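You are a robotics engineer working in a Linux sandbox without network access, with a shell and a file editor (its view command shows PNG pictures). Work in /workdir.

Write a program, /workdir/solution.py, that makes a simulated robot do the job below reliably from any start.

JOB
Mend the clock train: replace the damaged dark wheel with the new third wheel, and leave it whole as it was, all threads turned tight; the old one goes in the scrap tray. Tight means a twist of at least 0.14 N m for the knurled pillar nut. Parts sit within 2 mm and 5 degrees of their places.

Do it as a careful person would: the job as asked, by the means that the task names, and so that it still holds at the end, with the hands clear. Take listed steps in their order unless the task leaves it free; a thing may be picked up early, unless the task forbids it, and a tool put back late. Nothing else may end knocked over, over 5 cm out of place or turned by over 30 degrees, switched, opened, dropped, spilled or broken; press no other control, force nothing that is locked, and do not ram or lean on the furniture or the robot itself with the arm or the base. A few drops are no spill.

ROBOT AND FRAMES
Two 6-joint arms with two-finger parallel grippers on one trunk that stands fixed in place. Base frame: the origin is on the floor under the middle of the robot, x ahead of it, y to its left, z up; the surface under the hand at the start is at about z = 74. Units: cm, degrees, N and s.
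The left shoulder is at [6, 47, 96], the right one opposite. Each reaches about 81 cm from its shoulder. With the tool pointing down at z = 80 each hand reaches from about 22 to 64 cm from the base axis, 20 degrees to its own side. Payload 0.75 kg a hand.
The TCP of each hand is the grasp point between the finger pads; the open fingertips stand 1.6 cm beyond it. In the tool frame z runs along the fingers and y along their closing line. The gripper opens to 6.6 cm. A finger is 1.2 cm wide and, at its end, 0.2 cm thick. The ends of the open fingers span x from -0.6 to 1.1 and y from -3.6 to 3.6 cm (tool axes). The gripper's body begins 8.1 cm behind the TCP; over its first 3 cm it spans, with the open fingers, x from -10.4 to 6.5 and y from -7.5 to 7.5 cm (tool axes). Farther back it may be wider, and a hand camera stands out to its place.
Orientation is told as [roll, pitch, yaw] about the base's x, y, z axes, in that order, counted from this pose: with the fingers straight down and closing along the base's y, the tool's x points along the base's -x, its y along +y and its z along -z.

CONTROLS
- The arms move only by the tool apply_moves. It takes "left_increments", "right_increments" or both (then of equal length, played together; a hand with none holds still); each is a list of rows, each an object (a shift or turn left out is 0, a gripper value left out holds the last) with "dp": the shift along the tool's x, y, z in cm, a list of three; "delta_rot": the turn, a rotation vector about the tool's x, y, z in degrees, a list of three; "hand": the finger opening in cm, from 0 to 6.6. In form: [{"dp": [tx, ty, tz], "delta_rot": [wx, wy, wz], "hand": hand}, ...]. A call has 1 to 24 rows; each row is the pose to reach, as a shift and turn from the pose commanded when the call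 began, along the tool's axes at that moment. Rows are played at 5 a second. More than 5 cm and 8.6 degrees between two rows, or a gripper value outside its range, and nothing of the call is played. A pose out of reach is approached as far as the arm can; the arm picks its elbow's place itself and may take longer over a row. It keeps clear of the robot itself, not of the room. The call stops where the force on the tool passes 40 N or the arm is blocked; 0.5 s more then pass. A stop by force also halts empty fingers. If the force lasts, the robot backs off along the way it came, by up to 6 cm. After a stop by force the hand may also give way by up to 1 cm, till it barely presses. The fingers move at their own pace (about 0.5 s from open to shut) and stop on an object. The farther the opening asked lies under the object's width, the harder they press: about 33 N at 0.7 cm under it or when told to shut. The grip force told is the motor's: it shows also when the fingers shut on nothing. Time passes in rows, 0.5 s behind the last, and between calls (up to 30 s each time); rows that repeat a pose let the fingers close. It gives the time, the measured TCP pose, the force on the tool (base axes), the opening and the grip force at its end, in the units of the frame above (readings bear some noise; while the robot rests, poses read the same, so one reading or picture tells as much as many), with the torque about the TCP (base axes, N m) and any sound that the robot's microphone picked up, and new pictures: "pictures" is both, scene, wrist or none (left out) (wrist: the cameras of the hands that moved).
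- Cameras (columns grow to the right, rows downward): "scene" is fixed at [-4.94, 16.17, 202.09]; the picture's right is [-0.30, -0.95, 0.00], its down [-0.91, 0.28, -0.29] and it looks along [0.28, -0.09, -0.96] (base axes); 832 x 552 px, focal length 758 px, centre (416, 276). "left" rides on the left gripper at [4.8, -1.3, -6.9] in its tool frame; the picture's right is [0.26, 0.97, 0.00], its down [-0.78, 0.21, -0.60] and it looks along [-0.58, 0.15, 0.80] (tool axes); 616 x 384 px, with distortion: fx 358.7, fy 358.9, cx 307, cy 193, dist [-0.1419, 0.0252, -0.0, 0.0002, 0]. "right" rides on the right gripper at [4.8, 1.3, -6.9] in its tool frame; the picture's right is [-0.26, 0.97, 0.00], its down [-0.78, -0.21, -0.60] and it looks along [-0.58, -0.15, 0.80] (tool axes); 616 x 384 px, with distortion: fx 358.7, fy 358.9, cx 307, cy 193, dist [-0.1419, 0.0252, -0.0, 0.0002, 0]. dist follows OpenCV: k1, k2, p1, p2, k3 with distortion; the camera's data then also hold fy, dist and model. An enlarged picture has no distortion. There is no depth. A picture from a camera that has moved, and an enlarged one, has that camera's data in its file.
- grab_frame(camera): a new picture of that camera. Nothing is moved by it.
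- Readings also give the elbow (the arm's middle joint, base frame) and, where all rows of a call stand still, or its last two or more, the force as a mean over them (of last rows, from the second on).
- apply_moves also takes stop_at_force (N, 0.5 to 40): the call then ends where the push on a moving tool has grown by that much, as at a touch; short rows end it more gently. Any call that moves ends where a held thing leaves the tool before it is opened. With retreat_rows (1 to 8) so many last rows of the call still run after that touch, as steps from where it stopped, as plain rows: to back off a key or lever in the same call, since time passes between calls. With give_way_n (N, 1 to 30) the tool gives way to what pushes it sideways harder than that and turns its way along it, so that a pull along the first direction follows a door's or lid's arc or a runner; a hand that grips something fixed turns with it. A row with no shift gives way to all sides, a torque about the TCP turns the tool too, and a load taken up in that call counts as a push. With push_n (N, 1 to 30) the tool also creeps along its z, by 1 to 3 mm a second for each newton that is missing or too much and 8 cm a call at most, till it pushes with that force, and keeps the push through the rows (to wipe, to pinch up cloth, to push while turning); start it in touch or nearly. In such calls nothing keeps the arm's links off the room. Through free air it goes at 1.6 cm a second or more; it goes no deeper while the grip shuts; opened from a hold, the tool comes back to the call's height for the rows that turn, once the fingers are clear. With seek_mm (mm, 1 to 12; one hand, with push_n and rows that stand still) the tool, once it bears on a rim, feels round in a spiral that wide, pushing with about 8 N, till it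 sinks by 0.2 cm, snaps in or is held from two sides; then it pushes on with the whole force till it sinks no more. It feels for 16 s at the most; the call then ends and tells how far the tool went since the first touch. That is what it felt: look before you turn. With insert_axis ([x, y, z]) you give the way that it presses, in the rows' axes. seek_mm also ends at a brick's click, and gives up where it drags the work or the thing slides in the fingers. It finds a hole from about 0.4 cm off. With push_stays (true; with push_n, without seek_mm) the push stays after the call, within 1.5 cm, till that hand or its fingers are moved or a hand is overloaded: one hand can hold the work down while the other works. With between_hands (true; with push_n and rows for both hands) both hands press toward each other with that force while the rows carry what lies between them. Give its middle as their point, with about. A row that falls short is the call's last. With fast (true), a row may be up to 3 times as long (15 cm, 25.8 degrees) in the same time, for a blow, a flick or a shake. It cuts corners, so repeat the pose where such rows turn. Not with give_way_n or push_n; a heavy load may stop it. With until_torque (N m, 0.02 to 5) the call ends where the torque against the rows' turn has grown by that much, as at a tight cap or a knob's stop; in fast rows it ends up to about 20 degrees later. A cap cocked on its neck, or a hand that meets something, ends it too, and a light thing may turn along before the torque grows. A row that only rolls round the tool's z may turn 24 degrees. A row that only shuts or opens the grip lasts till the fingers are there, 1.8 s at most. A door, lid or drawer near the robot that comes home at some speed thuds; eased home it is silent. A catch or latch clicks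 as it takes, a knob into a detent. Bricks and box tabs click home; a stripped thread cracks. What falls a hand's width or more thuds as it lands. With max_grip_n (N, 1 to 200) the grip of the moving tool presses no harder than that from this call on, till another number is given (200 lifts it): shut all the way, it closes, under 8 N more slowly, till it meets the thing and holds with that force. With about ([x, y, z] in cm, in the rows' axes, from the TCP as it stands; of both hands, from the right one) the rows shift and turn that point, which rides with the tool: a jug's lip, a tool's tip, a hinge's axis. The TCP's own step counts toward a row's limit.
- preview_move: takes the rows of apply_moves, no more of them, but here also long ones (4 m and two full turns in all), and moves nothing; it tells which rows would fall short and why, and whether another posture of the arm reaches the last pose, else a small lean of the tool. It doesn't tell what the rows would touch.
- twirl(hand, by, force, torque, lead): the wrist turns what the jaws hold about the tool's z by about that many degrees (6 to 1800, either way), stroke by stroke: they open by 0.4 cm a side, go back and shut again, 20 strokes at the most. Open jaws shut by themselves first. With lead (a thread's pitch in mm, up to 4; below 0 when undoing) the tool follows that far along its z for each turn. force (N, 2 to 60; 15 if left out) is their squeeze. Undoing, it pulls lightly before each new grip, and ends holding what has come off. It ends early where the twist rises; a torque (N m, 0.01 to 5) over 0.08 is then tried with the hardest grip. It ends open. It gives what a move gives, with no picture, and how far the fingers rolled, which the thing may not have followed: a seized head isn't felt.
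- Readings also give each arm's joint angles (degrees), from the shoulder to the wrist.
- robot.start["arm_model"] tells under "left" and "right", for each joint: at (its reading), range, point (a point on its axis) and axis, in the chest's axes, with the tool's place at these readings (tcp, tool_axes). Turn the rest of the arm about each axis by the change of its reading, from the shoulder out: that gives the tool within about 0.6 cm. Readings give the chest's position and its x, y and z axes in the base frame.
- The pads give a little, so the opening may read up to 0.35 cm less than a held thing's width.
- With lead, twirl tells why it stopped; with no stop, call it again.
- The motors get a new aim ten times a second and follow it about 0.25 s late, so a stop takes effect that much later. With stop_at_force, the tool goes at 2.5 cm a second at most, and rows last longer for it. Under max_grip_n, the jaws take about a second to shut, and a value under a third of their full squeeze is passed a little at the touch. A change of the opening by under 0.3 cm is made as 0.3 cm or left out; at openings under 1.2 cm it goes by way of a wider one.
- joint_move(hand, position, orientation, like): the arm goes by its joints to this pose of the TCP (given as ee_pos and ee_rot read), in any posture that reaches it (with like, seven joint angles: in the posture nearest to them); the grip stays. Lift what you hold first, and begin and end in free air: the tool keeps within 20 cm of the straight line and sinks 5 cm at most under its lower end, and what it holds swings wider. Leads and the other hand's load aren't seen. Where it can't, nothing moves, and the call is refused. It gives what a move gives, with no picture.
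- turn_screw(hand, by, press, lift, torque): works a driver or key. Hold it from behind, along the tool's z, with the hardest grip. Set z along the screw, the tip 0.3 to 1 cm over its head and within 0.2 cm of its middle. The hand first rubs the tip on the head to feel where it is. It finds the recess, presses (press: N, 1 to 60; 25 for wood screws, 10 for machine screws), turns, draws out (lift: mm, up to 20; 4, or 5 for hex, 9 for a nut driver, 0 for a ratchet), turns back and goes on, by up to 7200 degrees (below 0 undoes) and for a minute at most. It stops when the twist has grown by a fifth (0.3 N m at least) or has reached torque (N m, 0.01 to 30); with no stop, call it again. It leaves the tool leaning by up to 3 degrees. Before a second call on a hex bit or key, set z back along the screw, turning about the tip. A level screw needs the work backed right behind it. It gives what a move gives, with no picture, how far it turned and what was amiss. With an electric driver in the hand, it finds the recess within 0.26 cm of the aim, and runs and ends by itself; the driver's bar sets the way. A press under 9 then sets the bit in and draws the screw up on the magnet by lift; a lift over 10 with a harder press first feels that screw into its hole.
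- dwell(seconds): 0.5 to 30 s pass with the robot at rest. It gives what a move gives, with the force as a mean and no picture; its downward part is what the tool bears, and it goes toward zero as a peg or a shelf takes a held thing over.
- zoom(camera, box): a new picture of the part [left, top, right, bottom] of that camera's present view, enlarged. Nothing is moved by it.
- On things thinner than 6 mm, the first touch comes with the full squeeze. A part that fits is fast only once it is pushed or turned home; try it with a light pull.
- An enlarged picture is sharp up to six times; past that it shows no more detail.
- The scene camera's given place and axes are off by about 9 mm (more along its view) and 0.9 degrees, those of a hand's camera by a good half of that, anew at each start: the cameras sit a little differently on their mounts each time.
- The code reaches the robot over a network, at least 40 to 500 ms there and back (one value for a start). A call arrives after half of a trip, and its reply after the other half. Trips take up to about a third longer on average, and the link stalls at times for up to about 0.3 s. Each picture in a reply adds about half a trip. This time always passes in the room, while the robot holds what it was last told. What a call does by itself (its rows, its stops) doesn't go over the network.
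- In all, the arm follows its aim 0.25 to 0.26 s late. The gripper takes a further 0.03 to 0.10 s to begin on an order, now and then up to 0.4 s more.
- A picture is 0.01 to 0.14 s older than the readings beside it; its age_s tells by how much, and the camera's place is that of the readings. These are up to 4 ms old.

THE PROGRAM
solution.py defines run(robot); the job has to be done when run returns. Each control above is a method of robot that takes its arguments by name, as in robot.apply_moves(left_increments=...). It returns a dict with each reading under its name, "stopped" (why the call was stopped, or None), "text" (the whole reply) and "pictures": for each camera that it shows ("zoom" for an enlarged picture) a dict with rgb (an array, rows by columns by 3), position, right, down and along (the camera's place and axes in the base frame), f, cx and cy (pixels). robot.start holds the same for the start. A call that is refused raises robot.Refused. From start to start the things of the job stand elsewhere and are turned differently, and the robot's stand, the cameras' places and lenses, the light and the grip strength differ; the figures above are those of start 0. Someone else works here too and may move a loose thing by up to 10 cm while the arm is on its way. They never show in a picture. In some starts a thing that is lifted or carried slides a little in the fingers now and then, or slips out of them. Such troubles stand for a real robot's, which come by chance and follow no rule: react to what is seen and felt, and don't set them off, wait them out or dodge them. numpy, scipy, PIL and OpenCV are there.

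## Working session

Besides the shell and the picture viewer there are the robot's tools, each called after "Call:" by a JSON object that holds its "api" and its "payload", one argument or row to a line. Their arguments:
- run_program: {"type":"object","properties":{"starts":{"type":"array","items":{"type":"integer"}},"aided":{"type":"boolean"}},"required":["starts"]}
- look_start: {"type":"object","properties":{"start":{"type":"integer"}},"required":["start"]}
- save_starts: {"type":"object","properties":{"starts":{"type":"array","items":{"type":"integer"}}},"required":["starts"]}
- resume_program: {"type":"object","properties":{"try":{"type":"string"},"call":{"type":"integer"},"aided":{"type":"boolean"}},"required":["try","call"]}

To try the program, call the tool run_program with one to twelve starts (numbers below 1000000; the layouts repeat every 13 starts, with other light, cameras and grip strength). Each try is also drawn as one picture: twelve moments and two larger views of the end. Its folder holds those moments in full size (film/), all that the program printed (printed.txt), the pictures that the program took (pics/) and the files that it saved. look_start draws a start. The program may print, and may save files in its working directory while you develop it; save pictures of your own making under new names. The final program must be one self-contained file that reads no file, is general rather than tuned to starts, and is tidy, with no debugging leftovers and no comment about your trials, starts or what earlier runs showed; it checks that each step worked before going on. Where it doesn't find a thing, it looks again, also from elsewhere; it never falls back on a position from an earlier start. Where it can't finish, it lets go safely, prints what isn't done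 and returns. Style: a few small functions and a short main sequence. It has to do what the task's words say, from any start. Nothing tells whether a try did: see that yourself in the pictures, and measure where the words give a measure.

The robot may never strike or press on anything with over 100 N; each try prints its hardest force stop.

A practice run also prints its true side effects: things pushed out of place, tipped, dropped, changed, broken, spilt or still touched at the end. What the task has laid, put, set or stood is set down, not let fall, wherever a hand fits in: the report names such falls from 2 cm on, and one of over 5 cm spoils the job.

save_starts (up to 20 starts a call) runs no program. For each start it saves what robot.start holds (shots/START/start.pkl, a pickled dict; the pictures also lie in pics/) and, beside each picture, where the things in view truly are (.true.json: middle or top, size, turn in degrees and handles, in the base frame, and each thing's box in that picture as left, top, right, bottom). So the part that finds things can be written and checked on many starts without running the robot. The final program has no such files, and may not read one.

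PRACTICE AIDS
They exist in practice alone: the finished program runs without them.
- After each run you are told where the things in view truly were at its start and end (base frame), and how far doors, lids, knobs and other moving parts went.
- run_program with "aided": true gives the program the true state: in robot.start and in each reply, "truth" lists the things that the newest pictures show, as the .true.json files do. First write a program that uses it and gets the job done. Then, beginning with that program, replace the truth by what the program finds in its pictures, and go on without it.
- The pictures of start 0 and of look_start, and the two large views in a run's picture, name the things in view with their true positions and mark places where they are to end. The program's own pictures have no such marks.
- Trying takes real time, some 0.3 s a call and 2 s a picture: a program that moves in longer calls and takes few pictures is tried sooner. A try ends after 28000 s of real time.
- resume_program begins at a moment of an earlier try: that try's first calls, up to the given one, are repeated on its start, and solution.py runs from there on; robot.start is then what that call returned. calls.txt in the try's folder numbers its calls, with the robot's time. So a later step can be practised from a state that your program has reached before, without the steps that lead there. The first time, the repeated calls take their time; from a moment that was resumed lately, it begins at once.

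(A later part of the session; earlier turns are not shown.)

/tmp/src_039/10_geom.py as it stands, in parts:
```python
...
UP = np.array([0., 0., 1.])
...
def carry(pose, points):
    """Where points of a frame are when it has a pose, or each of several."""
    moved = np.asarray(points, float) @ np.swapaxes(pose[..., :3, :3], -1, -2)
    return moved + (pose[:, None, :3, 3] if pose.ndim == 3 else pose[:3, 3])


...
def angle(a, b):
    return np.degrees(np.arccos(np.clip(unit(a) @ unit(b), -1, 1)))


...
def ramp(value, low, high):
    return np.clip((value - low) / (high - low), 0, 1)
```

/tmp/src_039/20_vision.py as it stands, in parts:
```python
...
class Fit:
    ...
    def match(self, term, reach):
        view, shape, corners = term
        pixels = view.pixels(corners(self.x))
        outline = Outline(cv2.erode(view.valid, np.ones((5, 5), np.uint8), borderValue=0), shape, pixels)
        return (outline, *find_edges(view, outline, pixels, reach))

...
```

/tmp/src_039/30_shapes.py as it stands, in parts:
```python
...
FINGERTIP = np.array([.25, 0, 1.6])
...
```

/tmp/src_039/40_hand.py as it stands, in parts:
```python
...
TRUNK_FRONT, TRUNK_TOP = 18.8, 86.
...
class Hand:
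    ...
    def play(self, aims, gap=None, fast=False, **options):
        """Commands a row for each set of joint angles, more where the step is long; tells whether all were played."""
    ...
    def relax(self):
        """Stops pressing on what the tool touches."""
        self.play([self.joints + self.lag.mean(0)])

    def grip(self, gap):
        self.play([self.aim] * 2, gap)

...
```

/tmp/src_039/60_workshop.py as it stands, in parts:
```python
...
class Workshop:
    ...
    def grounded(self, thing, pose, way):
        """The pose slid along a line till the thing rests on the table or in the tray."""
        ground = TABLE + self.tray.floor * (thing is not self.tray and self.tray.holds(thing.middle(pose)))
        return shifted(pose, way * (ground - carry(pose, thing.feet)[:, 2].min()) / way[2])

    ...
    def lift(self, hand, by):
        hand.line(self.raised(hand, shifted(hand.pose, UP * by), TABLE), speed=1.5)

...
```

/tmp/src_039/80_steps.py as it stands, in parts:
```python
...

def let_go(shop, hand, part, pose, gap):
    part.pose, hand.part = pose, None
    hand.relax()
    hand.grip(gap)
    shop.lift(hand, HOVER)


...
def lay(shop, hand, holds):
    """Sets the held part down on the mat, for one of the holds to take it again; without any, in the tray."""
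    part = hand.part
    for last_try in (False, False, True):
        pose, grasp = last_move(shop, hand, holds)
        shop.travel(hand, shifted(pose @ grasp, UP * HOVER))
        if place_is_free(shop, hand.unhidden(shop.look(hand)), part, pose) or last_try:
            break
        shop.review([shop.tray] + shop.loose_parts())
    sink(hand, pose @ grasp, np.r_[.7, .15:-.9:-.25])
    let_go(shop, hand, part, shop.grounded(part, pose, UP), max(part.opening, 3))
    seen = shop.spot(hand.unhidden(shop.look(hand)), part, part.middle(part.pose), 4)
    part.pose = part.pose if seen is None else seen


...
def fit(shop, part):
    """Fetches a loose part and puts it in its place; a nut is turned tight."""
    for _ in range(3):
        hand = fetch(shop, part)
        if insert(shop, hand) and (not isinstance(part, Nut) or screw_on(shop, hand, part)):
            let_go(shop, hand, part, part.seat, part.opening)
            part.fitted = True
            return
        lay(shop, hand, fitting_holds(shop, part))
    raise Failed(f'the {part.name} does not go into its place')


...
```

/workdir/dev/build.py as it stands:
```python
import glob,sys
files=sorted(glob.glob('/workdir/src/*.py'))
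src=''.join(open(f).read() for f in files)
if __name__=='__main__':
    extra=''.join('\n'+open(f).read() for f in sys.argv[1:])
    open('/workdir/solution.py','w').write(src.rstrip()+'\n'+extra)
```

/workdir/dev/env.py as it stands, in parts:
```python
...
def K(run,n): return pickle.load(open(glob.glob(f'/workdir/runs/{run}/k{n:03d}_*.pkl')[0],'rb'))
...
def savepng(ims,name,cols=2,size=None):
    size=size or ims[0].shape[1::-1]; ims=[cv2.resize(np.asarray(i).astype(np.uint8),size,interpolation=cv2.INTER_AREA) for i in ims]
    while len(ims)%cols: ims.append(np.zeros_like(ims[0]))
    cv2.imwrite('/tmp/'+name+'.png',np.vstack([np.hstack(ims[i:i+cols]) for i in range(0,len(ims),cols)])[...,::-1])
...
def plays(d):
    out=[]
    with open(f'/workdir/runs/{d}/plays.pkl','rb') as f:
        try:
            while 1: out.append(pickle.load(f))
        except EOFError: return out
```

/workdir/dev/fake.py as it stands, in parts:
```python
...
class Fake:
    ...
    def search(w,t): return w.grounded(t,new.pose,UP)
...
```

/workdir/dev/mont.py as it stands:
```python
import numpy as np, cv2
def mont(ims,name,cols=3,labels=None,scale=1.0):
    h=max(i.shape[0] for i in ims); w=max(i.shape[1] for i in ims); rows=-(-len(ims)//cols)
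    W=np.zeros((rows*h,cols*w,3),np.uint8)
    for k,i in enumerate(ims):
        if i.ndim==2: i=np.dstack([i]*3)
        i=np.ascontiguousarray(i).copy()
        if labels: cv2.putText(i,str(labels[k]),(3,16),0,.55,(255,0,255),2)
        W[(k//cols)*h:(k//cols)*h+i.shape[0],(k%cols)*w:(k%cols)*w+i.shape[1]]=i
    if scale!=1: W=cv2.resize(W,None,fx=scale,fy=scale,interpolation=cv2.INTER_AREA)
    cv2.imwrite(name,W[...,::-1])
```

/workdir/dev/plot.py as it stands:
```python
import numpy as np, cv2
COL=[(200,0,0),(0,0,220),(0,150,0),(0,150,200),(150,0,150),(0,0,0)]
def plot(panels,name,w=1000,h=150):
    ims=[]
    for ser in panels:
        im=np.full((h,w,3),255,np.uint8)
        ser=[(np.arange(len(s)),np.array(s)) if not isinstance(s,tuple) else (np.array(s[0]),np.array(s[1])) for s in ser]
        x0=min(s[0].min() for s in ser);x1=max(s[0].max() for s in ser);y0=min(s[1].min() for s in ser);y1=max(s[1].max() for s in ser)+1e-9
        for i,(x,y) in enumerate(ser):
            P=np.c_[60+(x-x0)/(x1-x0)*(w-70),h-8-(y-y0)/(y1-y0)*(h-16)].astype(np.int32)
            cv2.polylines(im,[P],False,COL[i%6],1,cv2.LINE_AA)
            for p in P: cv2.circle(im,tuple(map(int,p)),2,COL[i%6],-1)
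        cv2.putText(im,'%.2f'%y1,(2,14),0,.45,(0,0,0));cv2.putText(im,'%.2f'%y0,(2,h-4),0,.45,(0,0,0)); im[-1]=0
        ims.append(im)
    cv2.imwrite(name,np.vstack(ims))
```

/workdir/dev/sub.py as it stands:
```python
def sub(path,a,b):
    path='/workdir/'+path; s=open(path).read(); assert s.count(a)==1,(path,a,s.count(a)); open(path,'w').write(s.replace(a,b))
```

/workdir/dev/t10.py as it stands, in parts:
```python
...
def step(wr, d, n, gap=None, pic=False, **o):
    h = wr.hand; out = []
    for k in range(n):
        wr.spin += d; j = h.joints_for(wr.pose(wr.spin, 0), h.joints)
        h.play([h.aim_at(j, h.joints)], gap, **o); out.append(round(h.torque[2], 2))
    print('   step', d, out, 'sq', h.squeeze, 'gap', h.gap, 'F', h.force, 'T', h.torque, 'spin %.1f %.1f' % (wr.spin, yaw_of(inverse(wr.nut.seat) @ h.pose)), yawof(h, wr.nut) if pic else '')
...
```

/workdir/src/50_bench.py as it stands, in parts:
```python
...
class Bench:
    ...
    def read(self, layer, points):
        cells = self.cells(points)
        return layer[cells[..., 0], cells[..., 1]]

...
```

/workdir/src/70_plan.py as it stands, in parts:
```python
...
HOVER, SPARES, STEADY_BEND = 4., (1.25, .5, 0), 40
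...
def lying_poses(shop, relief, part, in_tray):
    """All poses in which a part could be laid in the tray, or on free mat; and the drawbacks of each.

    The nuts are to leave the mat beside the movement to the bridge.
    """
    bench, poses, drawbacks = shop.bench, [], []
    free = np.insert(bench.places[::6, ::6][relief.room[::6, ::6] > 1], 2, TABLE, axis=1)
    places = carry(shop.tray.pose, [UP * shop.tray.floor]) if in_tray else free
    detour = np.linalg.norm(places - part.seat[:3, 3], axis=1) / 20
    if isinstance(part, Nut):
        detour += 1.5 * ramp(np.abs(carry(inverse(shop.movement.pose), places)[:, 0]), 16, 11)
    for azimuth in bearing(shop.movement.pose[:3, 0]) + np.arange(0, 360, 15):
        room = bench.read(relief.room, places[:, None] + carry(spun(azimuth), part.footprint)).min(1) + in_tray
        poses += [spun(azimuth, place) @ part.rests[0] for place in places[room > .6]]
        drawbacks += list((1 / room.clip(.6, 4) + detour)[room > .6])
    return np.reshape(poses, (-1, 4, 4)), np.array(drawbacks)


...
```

```bash
cd /workdir && cat > /tmp/v.py <<'EOF'
exec(open('/workdir/dev/env.py').read())
r='041_start4'
ims=[]
for n in (31,36,48,66):
    k=K(r,n); print(n,[ (t['centre'],t['yaw'],t['tilt']) for t in k['truth'] if 'nut' in t['name']])
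    ims.append(cv2.resize(k['rgb'],(616,384)))
savepng(np.vstack([np.hstack(ims[:2]),np.hstack(ims[2:])]),'a')
P=plays(r)
for p in P:
    if 205<p['t']<262: print(round(p['t'],1),p['who'][:3],p['gap'],np.round(carry(p['p1'],FINGERTIP),2),round(angle(p['p1'][:3,2],-UP)),p['F1'],p['stopped'])
EOF
python3 /tmp/v.py; cat dev/env.py | head -40
```

```text
31 [([57.4, 18.1, 74.9], 163.0, 33), ([38.5, -4.7, 82.7], -90.0, 0)]
36 [([57.6, 19.0, 74.9], -167.0, 42), ([38.5, -4.7, 82.7], -90.0, 0)]
48 [([58.1, 18.6, 74.9], -170.0, 24), ([38.5, -4.7, 82.7], -90.0, 0)]
66 [([58.4, 18.1, 74.9], -172.0, 30), ([38.5, -4.7, 82.7], -90.0, 0)]
205.7 ['travel', 'find_near', 'drag'] 5.8 [56.58 20.4  79.2 ] 30 [-0.3  0.3  1.4] None
210.9 ['travel', 'drag', 'make_room'] 0 [58.92 19.19 79.26] 30 [-0.1  0.4  1.4] None
213.4 ['line', 'drag', 'make_room'] None [58.73 18.93 76.75] 30 [ 0.2 -0.6  1.3] None
214.6 ['settle', 'drag', 'make_room'] None [58.68 18.98 76.41] 29 [-2.2  2.2  2.1] None
215.4 ['settle', 'drag', 'make_room'] None [58.82 19.05 76.45] 30 [-0.9 -0.3  1. ] None
216.2 ['settle', 'drag', 'make_room'] None [58.83 19.04 76.46] 30 [-1.3  0.1  0.2] None
216.9 ['settle', 'drag', 'make_room'] None [58.84 19.03 76.47] 30 [-0.9 -0.1 -0.2] None
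217.7 ['settle', 'drag', 'make_room'] None [58.85 19.03 76.48] 30 [-1.   0.7 -0.7] None
218.5 ['line', 'sink', 'drag'] None [58.91 18.93 76.62] 30 [ 0.7 -0.9 -1.4] None
219.5 ['line', 'sink', 'drag'] None [59.   18.9  76.42] 30 [0.7 0.9 2.1] None
220.5 ['line', 'sink', 'drag'] None [58.89 18.91 76.11] 30 [-0.5  0.5  1.9] None
221.6 ['line', 'sink', 'drag'] None [59.01 18.86 76.04] 30 [-4.2  1.9  1. ] None
222.6 ['line', 'sink', 'drag'] None [58.93 18.88 75.68] 30 [1.  0.3 0.7] None
223.8 ['line', 'sink', 'drag'] None [59.03 18.88 75.66] 30 [-3.9  1.9  1.7] None
225.0 ['line', 'sink', 'drag'] None [59.01 18.69 75.62] 31 [-2.   1.2  3.7] None
226.4 ['drag', 'make_room', 'bring'] None [58.09 22.   74.33] 29 [ 3.7 -3.1 -1.5] None
229.8 ['line', 'lift', 'drag'] None [58.3  21.85 78.41] 30 [ 1.4  0.6 -2.7] None
231.4 ['travel', 'park', 'overview'] None [ 43.81  46.97 107.56] 1 [ 1.4 -0.1 -2.2] None
235.0 ['travel', 'find_near', 'drag'] 5.8 [56.95 21.45 79.55] 30 [1.2 0.5 1.2] None
239.4 ['travel', 'drag', 'make_room'] 0 [59.01 20.41 79.35] 30 [-0.6 -0.1  1. ] None
242.0 ['line', 'drag', 'make_room'] None [58.94 20.14 76.95] 30 [0.4 0.4 1.8] None
243.1 ['settle', 'drag', 'make_room'] None [58.93 20.2  76.64] 30 [-2.2 -0.1  1.6] None
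243.9 ['line', 'sink', 'drag'] None [59.04 20.13 76.8 ] 30 [-1.9  0.8 -0.2] None
244.9 ['line', 'sink', 'drag'] None [58.94 20.21 76.38] 30 [ 1.  -0.8  1.8] None
246.1 ['line', 'sink', 'drag'] None [58.78 20.17 76.06] 30 [-0.8  0.3  1.1] None
247.0 ['line', 'sink', 'drag'] None [58.88 20.14 75.93] 30 [ 2.  -0.6  1.4] None
248.0 ['line', 'sink', 'drag'] None [58.77 20.24 75.57] 30 [-3.7  1.6  1.7] None
249.2 ['line', 'sink', 'drag'] None [59.01 20.1  75.57] 30 [-3.6  2.   3.3] None
250.2 ['line', 'sink', 'drag'] None [59.18 20.1  75.59] 31 [-1.5  1.3  8.6] None
251.3 ['drag', 'make_room', 'bring'] None [57.75 22.78 74.34] 29 [ 3.3 -3.  -0.1] None
254.7 ['line', 'lift', 'drag'] None [57.94 22.8  78.43] 29 [-0.3  0.6 -2.2] None
256.3 ['travel', 'park', 'overview'] None [ 43.72  46.88 107.57] 0 [ 0.2 -0.1 -1. ] None
259.9 ['travel', 'find_near', 'drag'] 5.8 [56.95 21.33 79.48] 30 [ 0.  -0.3  1.8] None
import sys,pickle,json,glob,time
sys.path.insert(0,'/workdir/dev')
import build
exec(compile(build.src,'sol','exec'))
from mont import mont
from plot import plot
np.set_printoptions(precision=2,suppress=True,linewidth=200)
def draw(fit,k=0,z=1,crop=0):
    view,shape,corners=fit.terms[k]; o,e,s=fit.matches[k]
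    im=cv2.resize(view.rgb.astype(np.uint8),None,fx=z,fy=z,interpolation=cv2.INTER_CUBIC); at=o.at(view.pixels(corners(fit.x)))
    m=np.abs(np.sum((at-e)*o.normal,1))
    for p,ss,mm in zip(at,s,m):
        cv2.circle(im,tuple(np.round(((p+.5)*z-.5)*8).astype(int).tolist()),10,(0,255,0) if ss>.5 and mm<1.5 else (255,0,0) if ss>.5 else (0,80,255),-1,cv2.LINE_AA,3)
    if crop and len(at): im=cv2.getRectSubPix(im,(crop,crop),tuple(((at.min(0)+at.max(0))/2*z).tolist()))
    return im
def wire(view,shape,z=1,im=None):
    if im is None: im=cv2.resize(view.rgb.astype(np.uint8),None,fx=z,fy=z,interpolation=cv2.INTER_CUBIC)
    for m,c in shape.solids:
        h=cv2.convexHull((((view.project(c)+.5)*z-.5).clip(-5000,5000)*8).astype(np.int32)); cv2.polylines(im,[h],True,(0,255,255),1,cv2.LINE_AA,3)
    return im
def rpose(r,h): return frame(Rotation.from_euler('xyz',r[h+'_ee_rot'],degrees=True).as_matrix()@TOOL_DOWN,r[h+'_ee_pos'])
def kview(k,fingers=True):
    v=View.__new__(View); v.rgb=k['rgb'].astype(np.float32); v.valid=k['valid']; v.f=k['f']; v.centre=k['centre']; v.contrasts={}
    v.pose=k['pose']@k['mount'] if 'mount' in k else k['vpose']
    return v.without(fingers_shape(k['gap']).moved(k['pose'])) if fingers and 'mount' in k else v
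def shot(s):
    st=pickle.load(open(f'/workdir/shots/{s}/start.pkl','rb')); T=json.load(open(f'/workdir/shots/{s}/pics/000_scene.true.json'))['things']
    b=[t for t in T if t['name']=='train bridge'][0]; return st,T,spun(b['yaw'],b['centre'][:2]+[74])
def K(run,n): return pickle.load(open(glob.glob(f'/workdir/runs/{run}/k{n:03d}_*.pkl')[0],'rb'))
def kv(k):
    v=View.__new__(View); v.rgb=k['rgb'].astype(np.float32); v.valid=k['valid']; v.f=k['f']; v.centre=k['centre']; v.contrasts={}; v.pose=k['vpose']; return v
def savepng(ims,name,cols=2,size=None):
    size=size or ims[0].shape[1::-1]; ims=[cv2.resize(np.asarray(i).astype(np.uint8),size,interpolation=cv2.INTER_AREA) for i in ims]
    while len(ims)%cols: ims.append(np.zeros_like(ims[0]))
    cv2.imwrite('/tmp/'+name+'.png',np.vstack([np.hstack(ims[i:i+cols]) for i in range(0,len(ims),cols)])[...,::-1])
def loadck(path):
    class U(pickle.Unpickler):
        def persistent_load(s, i): return None if i in('robot','none') else globals()[i[4:]]
    return U(open('/workdir/runs/' + path + '.ck', 'rb')).load()[1]
def plays(d):
```

View /tmp/a.png

```text
read_image /tmp/a.png failed: ret.returncode=1, ret.stderr=b'convert: the picture is 6x473088 pixels; each side may be at most 4096\n'
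```

```bash
cd /workdir && cat > /tmp/v.py <<'EOF'
exec(open('/workdir/dev/env.py').read())
r='041_start4'
savepng([K(r,n)['rgb'] for n in (31,33,48,66)],'a',2,(616,384))
EOF
python3 /tmp/v.py
```

```text
(no output)
```

View /tmp/a.png

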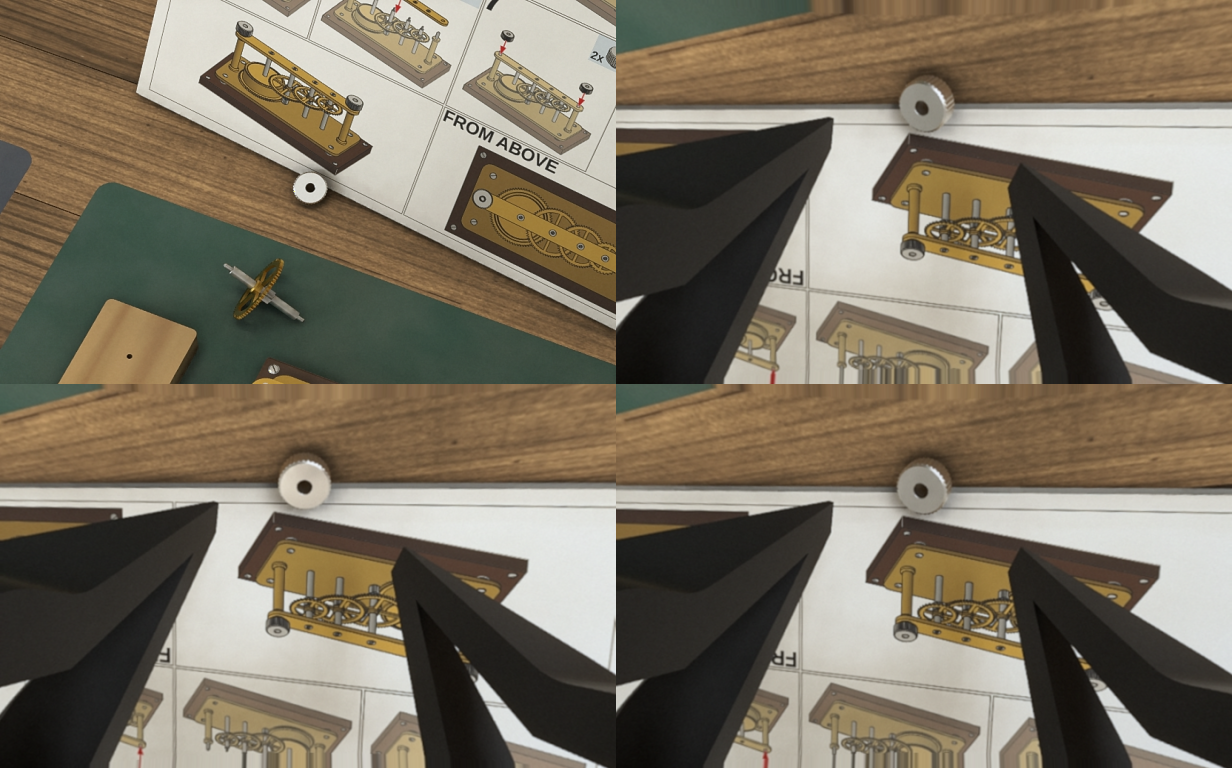

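```bash
cd /workdir && cat dev/slips.py; python3 dev/slips.py '0[234][0-9]' 2>&1 | cut -c1-220 | tail -50
```

```text
exec(open('/workdir/dev/env.py').read())
def plays(d):
    out=[]
    with open(d+'/plays.pkl','rb') as f:
        while True:
            try: out.append(pickle.load(f))
            except EOFError: return out
for d in sorted(glob.glob('/workdir/runs/%s_start*'%sys.argv[1])):
    P=plays(d); ck=sorted(glob.glob(d+'/*.ck'))
    if not ck or 'slipped out' not in open(d+'/log.txt').read(): continue
    w=loadck(ck[0][14:-3]); Mi=inverse(w.movement.pose); t0=None
    L=[l for l in open(d+'/log.txt')]
    for i,p in enumerate(P):
        if p['part'] and (i==0 or not P[i-1]['part']): t0=p['t']
        if p['part'] and i+1<len(P) and 'back_off' in P[i+1]['who'] :
            print(d[14:],p['part'],'t %.0f since %.1f-%.1f'%(p['t1'],p['t']-t0,p['t1']-t0),p['who'],'from',carry(Mi,(p['p0']@p['hold'])[:3,3]),'at',carry(Mi,(p['p1']@p['hold'])[:3,3]))
    for i,l in enumerate(L):
        if l.startswith('Trying'): print('    ',[re for re in [x.strip()[:100] for x in L[i:i+12] if 'spot' in x][:2]])
Traceback (most recent call last):
  File "/workdir/dev/slips.py", line 9, in <module>
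    P=plays(d); ck=sorted(glob.glob(d+'/*.ck'))
  File "/workdir/dev/slips.py", line 4, in plays
    with open(d+'/plays.pkl','rb') as f:
         ~~~~^^^^^^^^^^^^^^^^^^^^^
FileNotFoundError: [Errno 2] No such file or directory: '/workdir/runs/020_start11/plays.pkl'
```

```bash
cd /workdir && cat > dev/slips.py <<'EOF'
exec(open('/workdir/dev/env.py').read())
import os,re
tot=0;n=0
for d in sorted(glob.glob('/workdir/runs/%s_start*'%sys.argv[1])):
    if not os.path.exists(d+'/plays.pkl') or not os.path.exists(d+'/log.txt'): continue
    P=plays(d.split('/')[-1]); L=open(d+'/log.txt').read().split('\n'); t0=None
    carries=sum(1 for i,p in enumerate(P) if p['part'] and (i==0 or not P[i-1]['part'])); tot+=carries
    S=[i for i,l in enumerate(L) if 'slipped out' in l]; k=0
    for i,p in enumerate(P):
        if p['part'] and (i==0 or not P[i-1]['part']): t0=p['t']; z0=p['p0']
        if p['part'] and p['stopped'] and 'left the tool' in str(p['stopped']):
            n+=1; at=(p['p1']@p['hold'])[:3,3]; nxt=''
            if k<len(S):
                sp=[x for x in L[S[k]:S[k]+14] if 'spot' in x and 'True' in x]; k+=1
                if sp: nxt=re.search(r'(\[.*\]) az \S+ (tilt \S+)',sp[0]).groups()
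            print(d[14:],p['part'][:8],'since %.1f-%.1f'%(p['t']-t0,p['t1']-t0),p['who'][:2],'taken',np.round((z0@p['hold'])[:3,3]),'stop',np.round(at),'found',nxt)
print(n,'slips in',tot,'carries')
EOF
python3 dev/slips.py '0[34][0-9]' 2>&1 | cut -c1-220 | tail -50
```

```text
0 slips in 445 carries
```

```bash
cd /workdir && sed -i "s/if p\['part'\] and p\['stopped'\] and 'left the tool' in str(p\['stopped'\]):/if p['part'] and i+1<len(P) and not P[i+1]['part'] and {'free_hand','back_off'}\&set(P[i+1]['who']):/" dev/slips.py && python3 dev/slips.py '0[34][0-9]' 2>&1 | cut -c1-220 | tail -50
```

```text
030_start31 train br since 1.7-3.9 ['line', 'lift'] taken [39. -6. 82.] stop [38. -6. 86.] found 
030_start38 train br since 0.0-2.8 ['line', 'take'] taken [38.  4. 82.] stop [38.  4. 83.] found 
030_start39 train br since 3.3-7.5 ['travel', 'come_over'] taken [29.  3. 74.] stop [35.  3. 86.] found ('[30.42  2.64 73.9 ]', 'tilt 2')
030_start41 first pi since 0.0-3.6 ['travel', 'lay'] taken [57. -5. 85.] stop [44. -1. 78.] found 
030_start42 first pi since 0.0-2.3 ['travel', 'lay'] taken [58. -2. 83.] stop [58. -3. 86.] found 
031_start43 second p since 0.0-7.4 ['travel', 'lay'] taken [38. -4. 83.] stop [27. -8. 86.] found 
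031_start47 train br since 1.9-4.5 ['line', 'lift'] taken [ 48. -15.  82.] stop [ 48. -15.  86.] found 
031_start54 train br since 3.4-7.8 ['travel', 'lay'] taken [ 50. -11.  82.] stop [37. -9. 88.] found ('[41.75 -9.09 74.15]', 'tilt 0')
031_start55 train br since 2.8-5.7 ['travel', 'come_over'] taken [ 46. -28.  74.] stop [ 48. -26.  87.] found ('[ 46.64 -28.64  73.63]', 'tilt 1')
031_start55 train br since 1.6-3.5 ['line', 'lift'] taken [ 47. -28.  74.] stop [ 47. -28.  78.] found ('[ 46.65 -28.43  73.61]', 'tilt 1')
039_start54 second p since 0.0-3.3 ['travel', 'bring'] taken [ 43. -17.  84.] stop [ 40. -15.  86.] found ('[ 35.01 -15.95  75.11]', 'tilt 90')
039_start57 new whee since 0.0-4.0 ['line', 'take'] taken [30. 20. 74.] stop [30. 20. 76.] found ('[26.34 17.66 76.36]', 'tilt 60')
040_start1 new whee since 1.7-5.1 ['travel', 'test'] taken [ 24. -12.  74.] stop [ 23. -17.  78.] found ('[ 23.15 -17.13  75.97]', 'tilt 60')
040_start7 new whee since 1.8-5.6 ['travel', 'test'] taken [35. -8. 74.] stop [39. -9. 78.] found ('[39.16 -9.31 75.96]', 'tilt 60')
040_start7 new whee since 0.0-3.3 ['line', 'take'] taken [37. -6. 74.] stop [37. -5. 75.] found ('[34.07 -5.   75.8 ]', 'tilt 60')
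041_start4 first pi since 0.0-2.1 ['travel', 'bring'] taken [40. 14. 83.] stop [42. 15. 86.] found ('[58.71 19.11 74.78]', 'tilt 0')
041_start6 escape w since 1.7-4.0 ['travel', 'bring'] taken [ 46. -16.  74.] stop [ 46. -17.  78.] found ('[ 48.27 -17.75  75.02]', 'tilt 71')
041_start7 new whee since 6.2-9.2 ['line', 'sink'] taken [41. -8. 74.] stop [ 39. -11.  76.] found ('[39.36 -9.53 75.76]', 'tilt 61')
041_start7 first pi since 7.8-11.2 ['line', 'sink'] taken [57. -7. 84.] stop [ 34. -16.  75.] found ('[ 32.4  -13.67  74.79]', 'tilt 0')
041_start7 escape w since 5.8-8.9 ['line', 'sink'] taken [51.  4. 74.] stop [51.  4. 75.] found ('[50.85  0.38 75.22]', 'tilt 73')
20 slips in 445 carries
```

```bash
cd /workdir && cat dev/f13.sh && cat > /tmp/e.py <<'EOF'
exec(open('dev/sub.py').read())
sub('src/80_steps.py','''def let_go(shop, hand, part, pose, gap):
    part.pose, hand.part = pose, None
    hand.relax()
    hand.grip(gap)
    shop.lift(hand, HOVER)
''','''def let_go(shop, hand, pose, *gaps):
    """Opens the fingers, gap by gap, so that a part that starts to roll comes to rest between them; then lifts them."""
    hand.part.pose, hand.part = pose, None
    hand.relax()
    for gap in gaps:
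        hand.play([hand.aim] * 4, gap)
    shop.lift(hand, HOVER)
''')
sub('src/80_steps.py','let_go(shop, hand, part, shop.grounded(part, pose, UP), max(part.opening, 3))','let_go(shop, hand, shop.grounded(part, pose, UP), part.width + .6, max(part.opening, 3))')
sub('src/80_steps.py','let_go(shop, hand, part, part.seat, part.opening)','let_go(shop, hand, part.seat, part.opening)')
EOF
python3 /tmp/e.py && bash dev/f13.sh 2>&1 | cut -c1-250
```

```text
cd /workdir; python3 dev/fake.py 0 1 2 3 4 5 6 > /tmp/f1.txt 2>&1 & python3 dev/fake.py 7 8 9 10 11 12 > /tmp/f2.txt 2>&1; wait; cat /tmp/f1.txt /tmp/f2.txt | cut -c1-230
Traceback (most recent call last):
  File "/workdir/dev/fake.py", line 65, in persist
    t=f.t; P0(w,step,p); out.append(f'{w.busy.side[0] if w.busy else "-"}{f.t-t:.0f}'+('(%.0f,%.0f,%.0f)'%(*carry(inverse(w.movement.pose),p.middle(p.pose))[:2],bearing((inverse(w.movement.pose)@p.pose)[:3,0])) if step is take_out
           ~~^^^^^^^^^^
  File "sol", line 1945, in persist
  File "sol", line 1751, in fit
  File "sol", line 1589, in let_go
AttributeError: 'NoneType' object has no attribute 'pose' and no __dict__ for setting new attributes
0 sim 496 calls 225 cpu 14 l85(-24,-12,-142) r91(16,-12,148) l29(1,-11,0) <esc 0.50 24,23 az0> l26(-20,-14,51) -40 <new 1.25 48,17 az120> l58 l30 l32
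Traceback (most recent call last):
  File "/workdir/dev/fake.py", line 65, in persist
    t=f.t; P0(w,step,p); out.append(f'{w.busy.side[0] if w.busy else "-"}{f.t-t:.0f}'+('(%.0f,%.0f,%.0f)'%(*carry(inverse(w.movement.pose),p.middle(p.pose))[:2],bearing((inverse(w.movement.pose)@p.pose)[:3,0])) if step is take_out
           ~~^^^^^^^^^^
  File "sol", line 1945, in persist
  File "sol", line 1751, in fit
  File "sol", line 1589, in let_go
AttributeError: 'NoneType' object has no attribute 'pose' and no __dict__ for setting new attributes
1 sim 473 calls 210 cpu 13 l85(-17,10,-144) r90(16,10,-166) l29(1,-11,0) <esc 0.50 26,-18 az15> r33(21,-14,4) -35 r31 r29 l37
Traceback (most recent call last):
  File "/workdir/dev/fake.py", line 65, in persist
    t=f.t; P0(w,step,p); out.append(f'{w.busy.side[0] if w.busy else "-"}{f.t-t:.0f}'+('(%.0f,%.0f,%.0f)'%(*carry(inverse(w.movement.pose),p.middle(p.pose))[:2],bearing((inverse(w.movement.pose)@p.pose)[:3,0])) if step is take_out
           ~~^^^^^^^^^^
  File "sol", line 1945, in persist
  File "sol", line 1751, in fit
  File "sol", line 1589, in let_go
AttributeError: 'NoneType' object has no attribute 'pose' and no __dict__ for setting new attributes
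2 sim 568 calls 266 cpu 11 r172(-2,-13,-34) r84(17,-15,-136) r24(4,-15,15) <esc 0.50 26,-18 az45> r25(23,-15,39) -35 <new 1.25 48,6 az-120> r65 r30 r33
Traceback (most recent call last):
  File "/workdir/dev/fake.py", line 65, in persist
    t=f.t; P0(w,step,p); out.append(f'{w.busy.side[0] if w.busy else "-"}{f.t-t:.0f}'+('(%.0f,%.0f,%.0f)'%(*carry(inverse(w.movement.pose),p.middle(p.pose))[:2],bearing((inverse(w.movement.pose)@p.pose)[:3,0])) if step is take_out
           ~~^^^^^^^^^^
  File "sol", line 1945, in persist
  File "sol", line 1751, in fit
  File "sol", line 1589, in let_go
AttributeError: 'NoneType' object has no attribute 'pose' and no __dict__ for setting new attributes
3 sim 518 calls 238 cpu 10 r157(-4,-13,-40) r85(16,9,-168) r24(10,-14,-0) <esc 0.50 24,-19 az45> r26(24,-13,-0) -35 r30 r29 r32
Traceback (most recent call last):
  File "/workdir/dev/fake.py", line 65, in persist
    t=f.t; P0(w,step,p); out.append(f'{w.busy.side[0] if w.busy else "-"}{f.t-t:.0f}'+('(%.0f,%.0f,%.0f)'%(*carry(inverse(w.movement.pose),p.middle(p.pose))[:2],bearing((inverse(w.movement.pose)@p.pose)[:3,0])) if step is take_out
           ~~^^^^^^^^^^
  File "sol", line 1945, in persist
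  File "sol", line 1751, in fit
  File "sol", line 1589, in let_go
AttributeError: 'NoneType' object has no attribute 'pose' and no __dict__ for setting new attributes
4 sim 482 calls 213 cpu 13 l84(-16,9,-131) r89(17,-9,-152) l29(8,-12,-15) <esc 0.50 33,-19 az105> l29(24,-7,135) -44 l29 r35 l38
Traceback (most recent call last):
  File "/workdir/dev/fake.py", line 65, in persist
    t=f.t; P0(w,step,p); out.append(f'{w.busy.side[0] if w.busy else "-"}{f.t-t:.0f}'+('(%.0f,%.0f,%.0f)'%(*carry(inverse(w.movement.pose),p.middle(p.pose))[:2],bearing((inverse(w.movement.pose)@p.pose)[:3,0])) if step is take_out
           ~~^^^^^^^^^^
  File "sol", line 1945, in persist
  File "sol", line 1751, in fit
  File "sol", line 1589, in let_go
AttributeError: 'NoneType' object has no attribute 'pose' and no __dict__ for setting new attributes
5 sim 460 calls 208 cpu 13 l86(-18,10,-150) r91(17,-12,156) r24(-1,-11,-0) <esc 0.50 24,-31 az14> r27(23,-14,10) -36 l28 r34 r32
Traceback (most recent call last):
  File "/workdir/dev/fake.py", line 65, in persist
    t=f.t; P0(w,step,p); out.append(f'{w.busy.side[0] if w.busy else "-"}{f.t-t:.0f}'+('(%.0f,%.0f,%.0f)'%(*carry(inverse(w.movement.pose),p.middle(p.pose))[:2],bearing((inverse(w.movement.pose)@p.pose)[:3,0])) if step is take_out
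           ~~^^^^^^^^^^
  File "sol", line 1945, in persist
  File "sol", line 1751, in fit
  File "sol", line 1589, in let_go
AttributeError: 'NoneType' object has no attribute 'pose' and no __dict__ for setting new attributes
6 sim 481 calls 213 cpu 14 l85(-19,11,-159) r90(17,10,-168) l29(-5,-10,15) <esc 0.50 48,-4 az-90> r34(8,9,-141) -38 r30 r32 l37
Traceback (most recent call last):
  File "/workdir/dev/fake.py", line 65, in persist
    t=f.t; P0(w,step,p); out.append(f'{w.busy.side[0] if w.busy else "-"}{f.t-t:.0f}'+('(%.0f,%.0f,%.0f)'%(*carry(inverse(w.movement.pose),p.middle(p.pose))[:2],bearing((inverse(w.movement.pose)@p.pose)[:3,0])) if step is take_out
           ~~^^^^^^^^^^
  File "sol", line 1945, in persist
  File "sol", line 1751, in fit
  File "sol", line 1589, in let_go
AttributeError: 'NoneType' object has no attribute 'pose' and no __dict__ for setting new attributes
7 sim 513 calls 230 cpu 11 r144(13,-10,-68) r84(20,-10,-150) r25(10,-15,-0) <esc 0.50 24,-20 az45> r26(24,-14,-0) -36 r36 r30 r32
Traceback (most recent call last):
  File "/workdir/dev/fake.py", line 65, in persist
    t=f.t; P0(w,step,p); out.append(f'{w.busy.side[0] if w.busy else "-"}{f.t-t:.0f}'+('(%.0f,%.0f,%.0f)'%(*carry(inverse(w.movement.pose),p.middle(p.pose))[:2],bearing((inverse(w.movement.pose)@p.pose)[:3,0])) if step is take_out
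           ~~^^^^^^^^^^
  File "sol", line 1945, in persist
  File "sol", line 1751, in fit
  File "sol", line 1589, in let_go
AttributeError: 'NoneType' object has no attribute 'pose' and no __dict__ for setting new attributes
8 sim 557 calls 248 cpu 12 r143(-10,-12,-54) r85(16,-14,178) r23(2,-11,-15) <esc 0.50 40,0 az165> r30(-4,-16,-161) -38 <new 0.50 50,8 az-150> r70 r36 r32
Traceback (most recent call last):
  File "/workdir/dev/fake.py", line 65, in persist
    t=f.t; P0(w,step,p); out.append(f'{w.busy.side[0] if w.busy else "-"}{f.t-t:.0f}'+('(%.0f,%.0f,%.0f)'%(*carry(inverse(w.movement.pose),p.middle(p.pose))[:2],bearing((inverse(w.movement.pose)@p.pose)[:3,0])) if step is take_out
           ~~^^^^^^^^^^
  File "sol", line 1945, in persist
  File "sol", line 1751, in fit
  File "sol", line 1589, in let_go
AttributeError: 'NoneType' object has no attribute 'pose' and no __dict__ for setting new attributes
9 sim 527 calls 237 cpu 11 r158(15,-9,-65) r84(21,-8,-153) r24(-1,-16,-0) <esc 0.50 28,-13 az45> r26(14,-14,-0) -36 r39 r30 r32
Traceback (most recent call last):
  File "/workdir/dev/fake.py", line 65, in persist
    t=f.t; P0(w,step,p); out.append(f'{w.busy.side[0] if w.busy else "-"}{f.t-t:.0f}'+('(%.0f,%.0f,%.0f)'%(*carry(inverse(w.movement.pose),p.middle(p.pose))[:2],bearing((inverse(w.movement.pose)@p.pose)[:3,0])) if step is take_out
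           ~~^^^^^^^^^^
  File "sol", line 1945, in persist
  File "sol", line 1751, in fit
  File "sol", line 1589, in let_go
AttributeError: 'NoneType' object has no attribute 'pose' and no __dict__ for setting new attributes
10 sim 576 calls 268 cpu 12 r173(-3,-13,-36) r84(17,-14,-139) r24(4,-16,-0) <esc 0.50 24,-16 az45> r25(23,-14,-0) -35 <new 1.25 48,8 az-135> r73 r30 r32
Traceback (most recent call last):
  File "/workdir/dev/fake.py", line 65, in persist
    t=f.t; P0(w,step,p); out.append(f'{w.busy.side[0] if w.busy else "-"}{f.t-t:.0f}'+('(%.0f,%.0f,%.0f)'%(*carry(inverse(w.movement.pose),p.middle(p.pose))[:2],bearing((inverse(w.movement.pose)@p.pose)[:3,0])) if step is take_out
           ~~^^^^^^^^^^
  File "sol", line 1945, in persist
  File "sol", line 1751, in fit
  File "sol", line 1589, in let_go
AttributeError: 'NoneType' object has no attribute 'pose' and no __dict__ for setting new attributes
11 sim 469 calls 210 cpu 14 l83(-17,-14,-116) r90(17,9,178) l29(1,-12,0) <esc 0.50 26,28 az-15> l27(-23,-15,36) -38 l34 l30 l32
Traceback (most recent call last):
  File "/workdir/dev/fake.py", line 65, in persist
    t=f.t; P0(w,step,p); out.append(f'{w.busy.side[0] if w.busy else "-"}{f.t-t:.0f}'+('(%.0f,%.0f,%.0f)'%(*carry(inverse(w.movement.pose),p.middle(p.pose))[:2],bearing((inverse(w.movement.pose)@p.pose)[:3,0])) if step is take_out
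           ~~^^^^^^^^^^
  File "sol", line 1945, in persist
  File "sol", line 1751, in fit
  File "sol", line 1589, in let_go
AttributeError: 'NoneType' object has no attribute 'pose' and no __dict__ for setting new attributes
12 sim 487 calls 223 cpu 14 l85(-21,10,-144) r91(22,9,133) l28(1,-11,-0) <esc 0.50 26,17 az-75> l25(-14,-14,-24) -39 <new 1.25 26,28 az-0> l51 l29 l32
```

```bash
cd /workdir && cat > /tmp/e.py <<'EOF'
exec(open('dev/sub.py').read())
sub('src/80_steps.py','def let_go(shop, hand, pose, *gaps):','def let_go(shop, hand, part, pose, *gaps):')
sub('src/80_steps.py','    hand.part.pose, hand.part = pose, None\n','    part.pose, hand.part = pose, None\n')
sub('src/80_steps.py','let_go(shop, hand, shop.grounded','let_go(shop, hand, part, shop.grounded')
sub('src/80_steps.py','let_go(shop, hand, part.seat','let_go(shop, hand, part, part.seat')
sub('src/70_plan.py','''    The nuts are to leave the mat beside the movement to the bridge.
''','''    The nuts are to leave the mat beside the movement to the bridge, and nothing should roll against the trunk.
''')
sub('src/70_plan.py','''    detour = np.linalg.norm(places - part.seat[:3, 3], axis=1) / 20
''','''    detour = np.linalg.norm(places - part.seat[:3, 3], axis=1) / 20 + 2 * ramp(places[:, 0], TRUNK_FRONT + 11, TRUNK_FRONT + 5)
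''')
EOF
python3 /tmp/e.py && bash dev/f13.sh 2>&1 | cut -c1-250 | head -30
```

```text
0 sim 613 calls 269 cpu 17 l82(-24,9,-67) r90(10,-9,178) l29(1,-11,-15) <esc 0.50 24,26 az-15> l26(-23,-14,36) -40 <new 1.25 48,17 az120> l58 l29 l32 r110 l109
1 sim 601 calls 257 cpu 16 l85(-17,10,-144) r90(16,10,-166) l29(1,-11,0) <esc 0.50 50,-19 az-75> r34(22,10,-86) -37 r31 r32 l37 r110 l109
2 sim 769 calls 351 cpu 14 r172(-2,-13,-34) r84(17,-15,-136) r24(4,-15,15) <esc 0.50 27,-18 az45> r25(22,-14,39) -35 <new 1.25 48,6 az-120> r65 r30 r33 r105 r192
3 sim 725 calls 331 cpu 13 r157(-4,-13,-40) r85(16,9,-168) r24(10,-14,-0) <esc 0.50 24,-19 az45> r26(24,-13,-0) -35 r30 r29 r32 r104 r199
4 sim 604 calls 258 cpu 15 l84(-16,9,-131) r89(17,-9,-152) l29(8,-12,-15) <esc 0.50 33,-19 az105> l29(24,-7,135) -44 l29 r35 l38 r110 l109
5 sim 580 calls 253 cpu 16 l86(-18,10,-150) r89(11,-10,-159) r23(-2,-11,-0) <esc 0.50 24,-25 az-1> r28(17,-14,-5) -36 l28 r34 r33 r104 l110
6 sim 603 calls 258 cpu 18 l85(-19,11,-159) r90(17,10,-168) l29(-5,-10,15) <esc 0.50 48,-4 az-90> r34(8,9,-141) -38 r30 r32 l37 r110 l109
7 sim 693 calls 297 cpu 14 r144(13,-10,-68) r84(20,-10,-150) r25(10,-15,-0) <esc 0.50 26,-22 az45> r26(24,-12,-0) -37 r36 r30 r32 r104 r172
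8 sim 714 calls 309 cpu 14 r143(-10,-12,-54) r84(3,-12,-152) r23(-1,-17,-0) <esc 0.50 28,-13 az45> r26(14,-14,-0) -35 <new 1.25 44,-4 az-165> r61 r30 r32 r104 r172
9 sim 718 calls 308 cpu 15 r158(15,-9,-65) r84(19,-8,-153) r24(-1,-16,-0) <esc 0.50 28,-13 az45> r26(14,-14,-0) -36 r39 r30 r32 r104 r182
10 sim 776 calls 354 cpu 14 r173(-3,-13,-36) r84(15,-14,-139) r24(2,-16,-0) <esc 0.50 27,-15 az45> r25(20,-13,-0) -35 <new 1.25 40,-4 az165> r74 r30 r32 r105 r191
11 sim 591 calls 256 cpu 17 l85(-24,-12,-161) r90(17,9,178) l29(1,-11,-0) <esc 0.50 26,20 az15> l26(-15,-15,66) -39 l34 l29 l32 r110 l110
12 sim 608 calls 268 cpu 18 l85(-21,10,-144) r91(22,9,133) l28(1,-11,0) <esc 0.50 26,17 az-75> l25(-14,-14,-24) -39 <new 1.25 26,28 az-0> l51 l29 l32 r110 l109
```

```bash
cd /workdir && cat > /tmp/e.py <<'EOF'
exec(open('dev/sub.py').read())
sub('src/70_plan.py','''    The nuts are to leave the mat beside the movement to the bridge, and nothing should roll against the trunk.
''','''    The nuts are to leave the mat beside the movement to the bridge, and no wheel is to roll against the trunk.
''')
sub('src/70_plan.py',''' / 20 + 2 * ramp(places[:, 0], TRUNK_FRONT + 11, TRUNK_FRONT + 5)
''',''' / 20
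    if isinstance(part, Wheel):
        detour += 2 * ramp(places[:, 0], TRUNK_FRONT + 11, TRUNK_FRONT + 5)
''')
EOF
python3 /tmp/e.py; cat > /tmp/g.py <<'EOF'
import glob,re,numpy as np
np.set_printoptions(precision=2,suppress=True,linewidth=200)
for d in sorted(glob.glob('/workdir/runs/0[34][0-9]_start*')):
    try: L=open(d+'/log.txt').read().split('\n')
    except: continue
    slips=sum('slipped out' in l for l in L); step='';out=[]
    for l in L:
        if l.startswith('=='): step=' '.join(l.split()[1:3])
        m=re.match(r'  gauge True \[(.*?)\]',l)
        if m:
            x=np.array(m[1].split(),float)
            if np.linalg.norm(x[:3])>.45 or abs(x[4])>9: out.append('%s x%.2f z%.2f r%.0f'%(step[:12],x[0],x[2],x[4]))
    if out or slips: print(d[14:],'slips',slips,' | '.join(out)[:230])
EOF
python3 /tmp/g.py
```

```text
030_start31 slips 1 
030_start35 slips 0 take_out esc x0.40 z-0.46 r5
030_start38 slips 1 
030_start39 slips 1 fit train x0.13 z-0.68 r1
030_start41 slips 1 
030_start42 slips 1 
031_start41 slips 0 take_out tra x0.07 z-0.06 r11
031_start43 slips 1 
031_start44 slips 0 scrap damage x0.31 z-0.37 r5
031_start47 slips 1 
031_start54 slips 1 
031_start55 slips 2 
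032_start44 slips 2  x0.11 z0.10 r15
039_start54 slips 1 
039_start55 slips 0 fit new x-0.44 z0.12 r-5
039_start57 slips 1 fit new x0.39 z0.36 r4 | fit escape x0.49 z-0.91 r13
040_start1 slips 1 
040_start7 slips 2  x-1.67 z0.72 r-20
041_start4 slips 1 
041_start6 slips 1 
041_start7 slips 3  x-0.37 z-0.34 r-9
```

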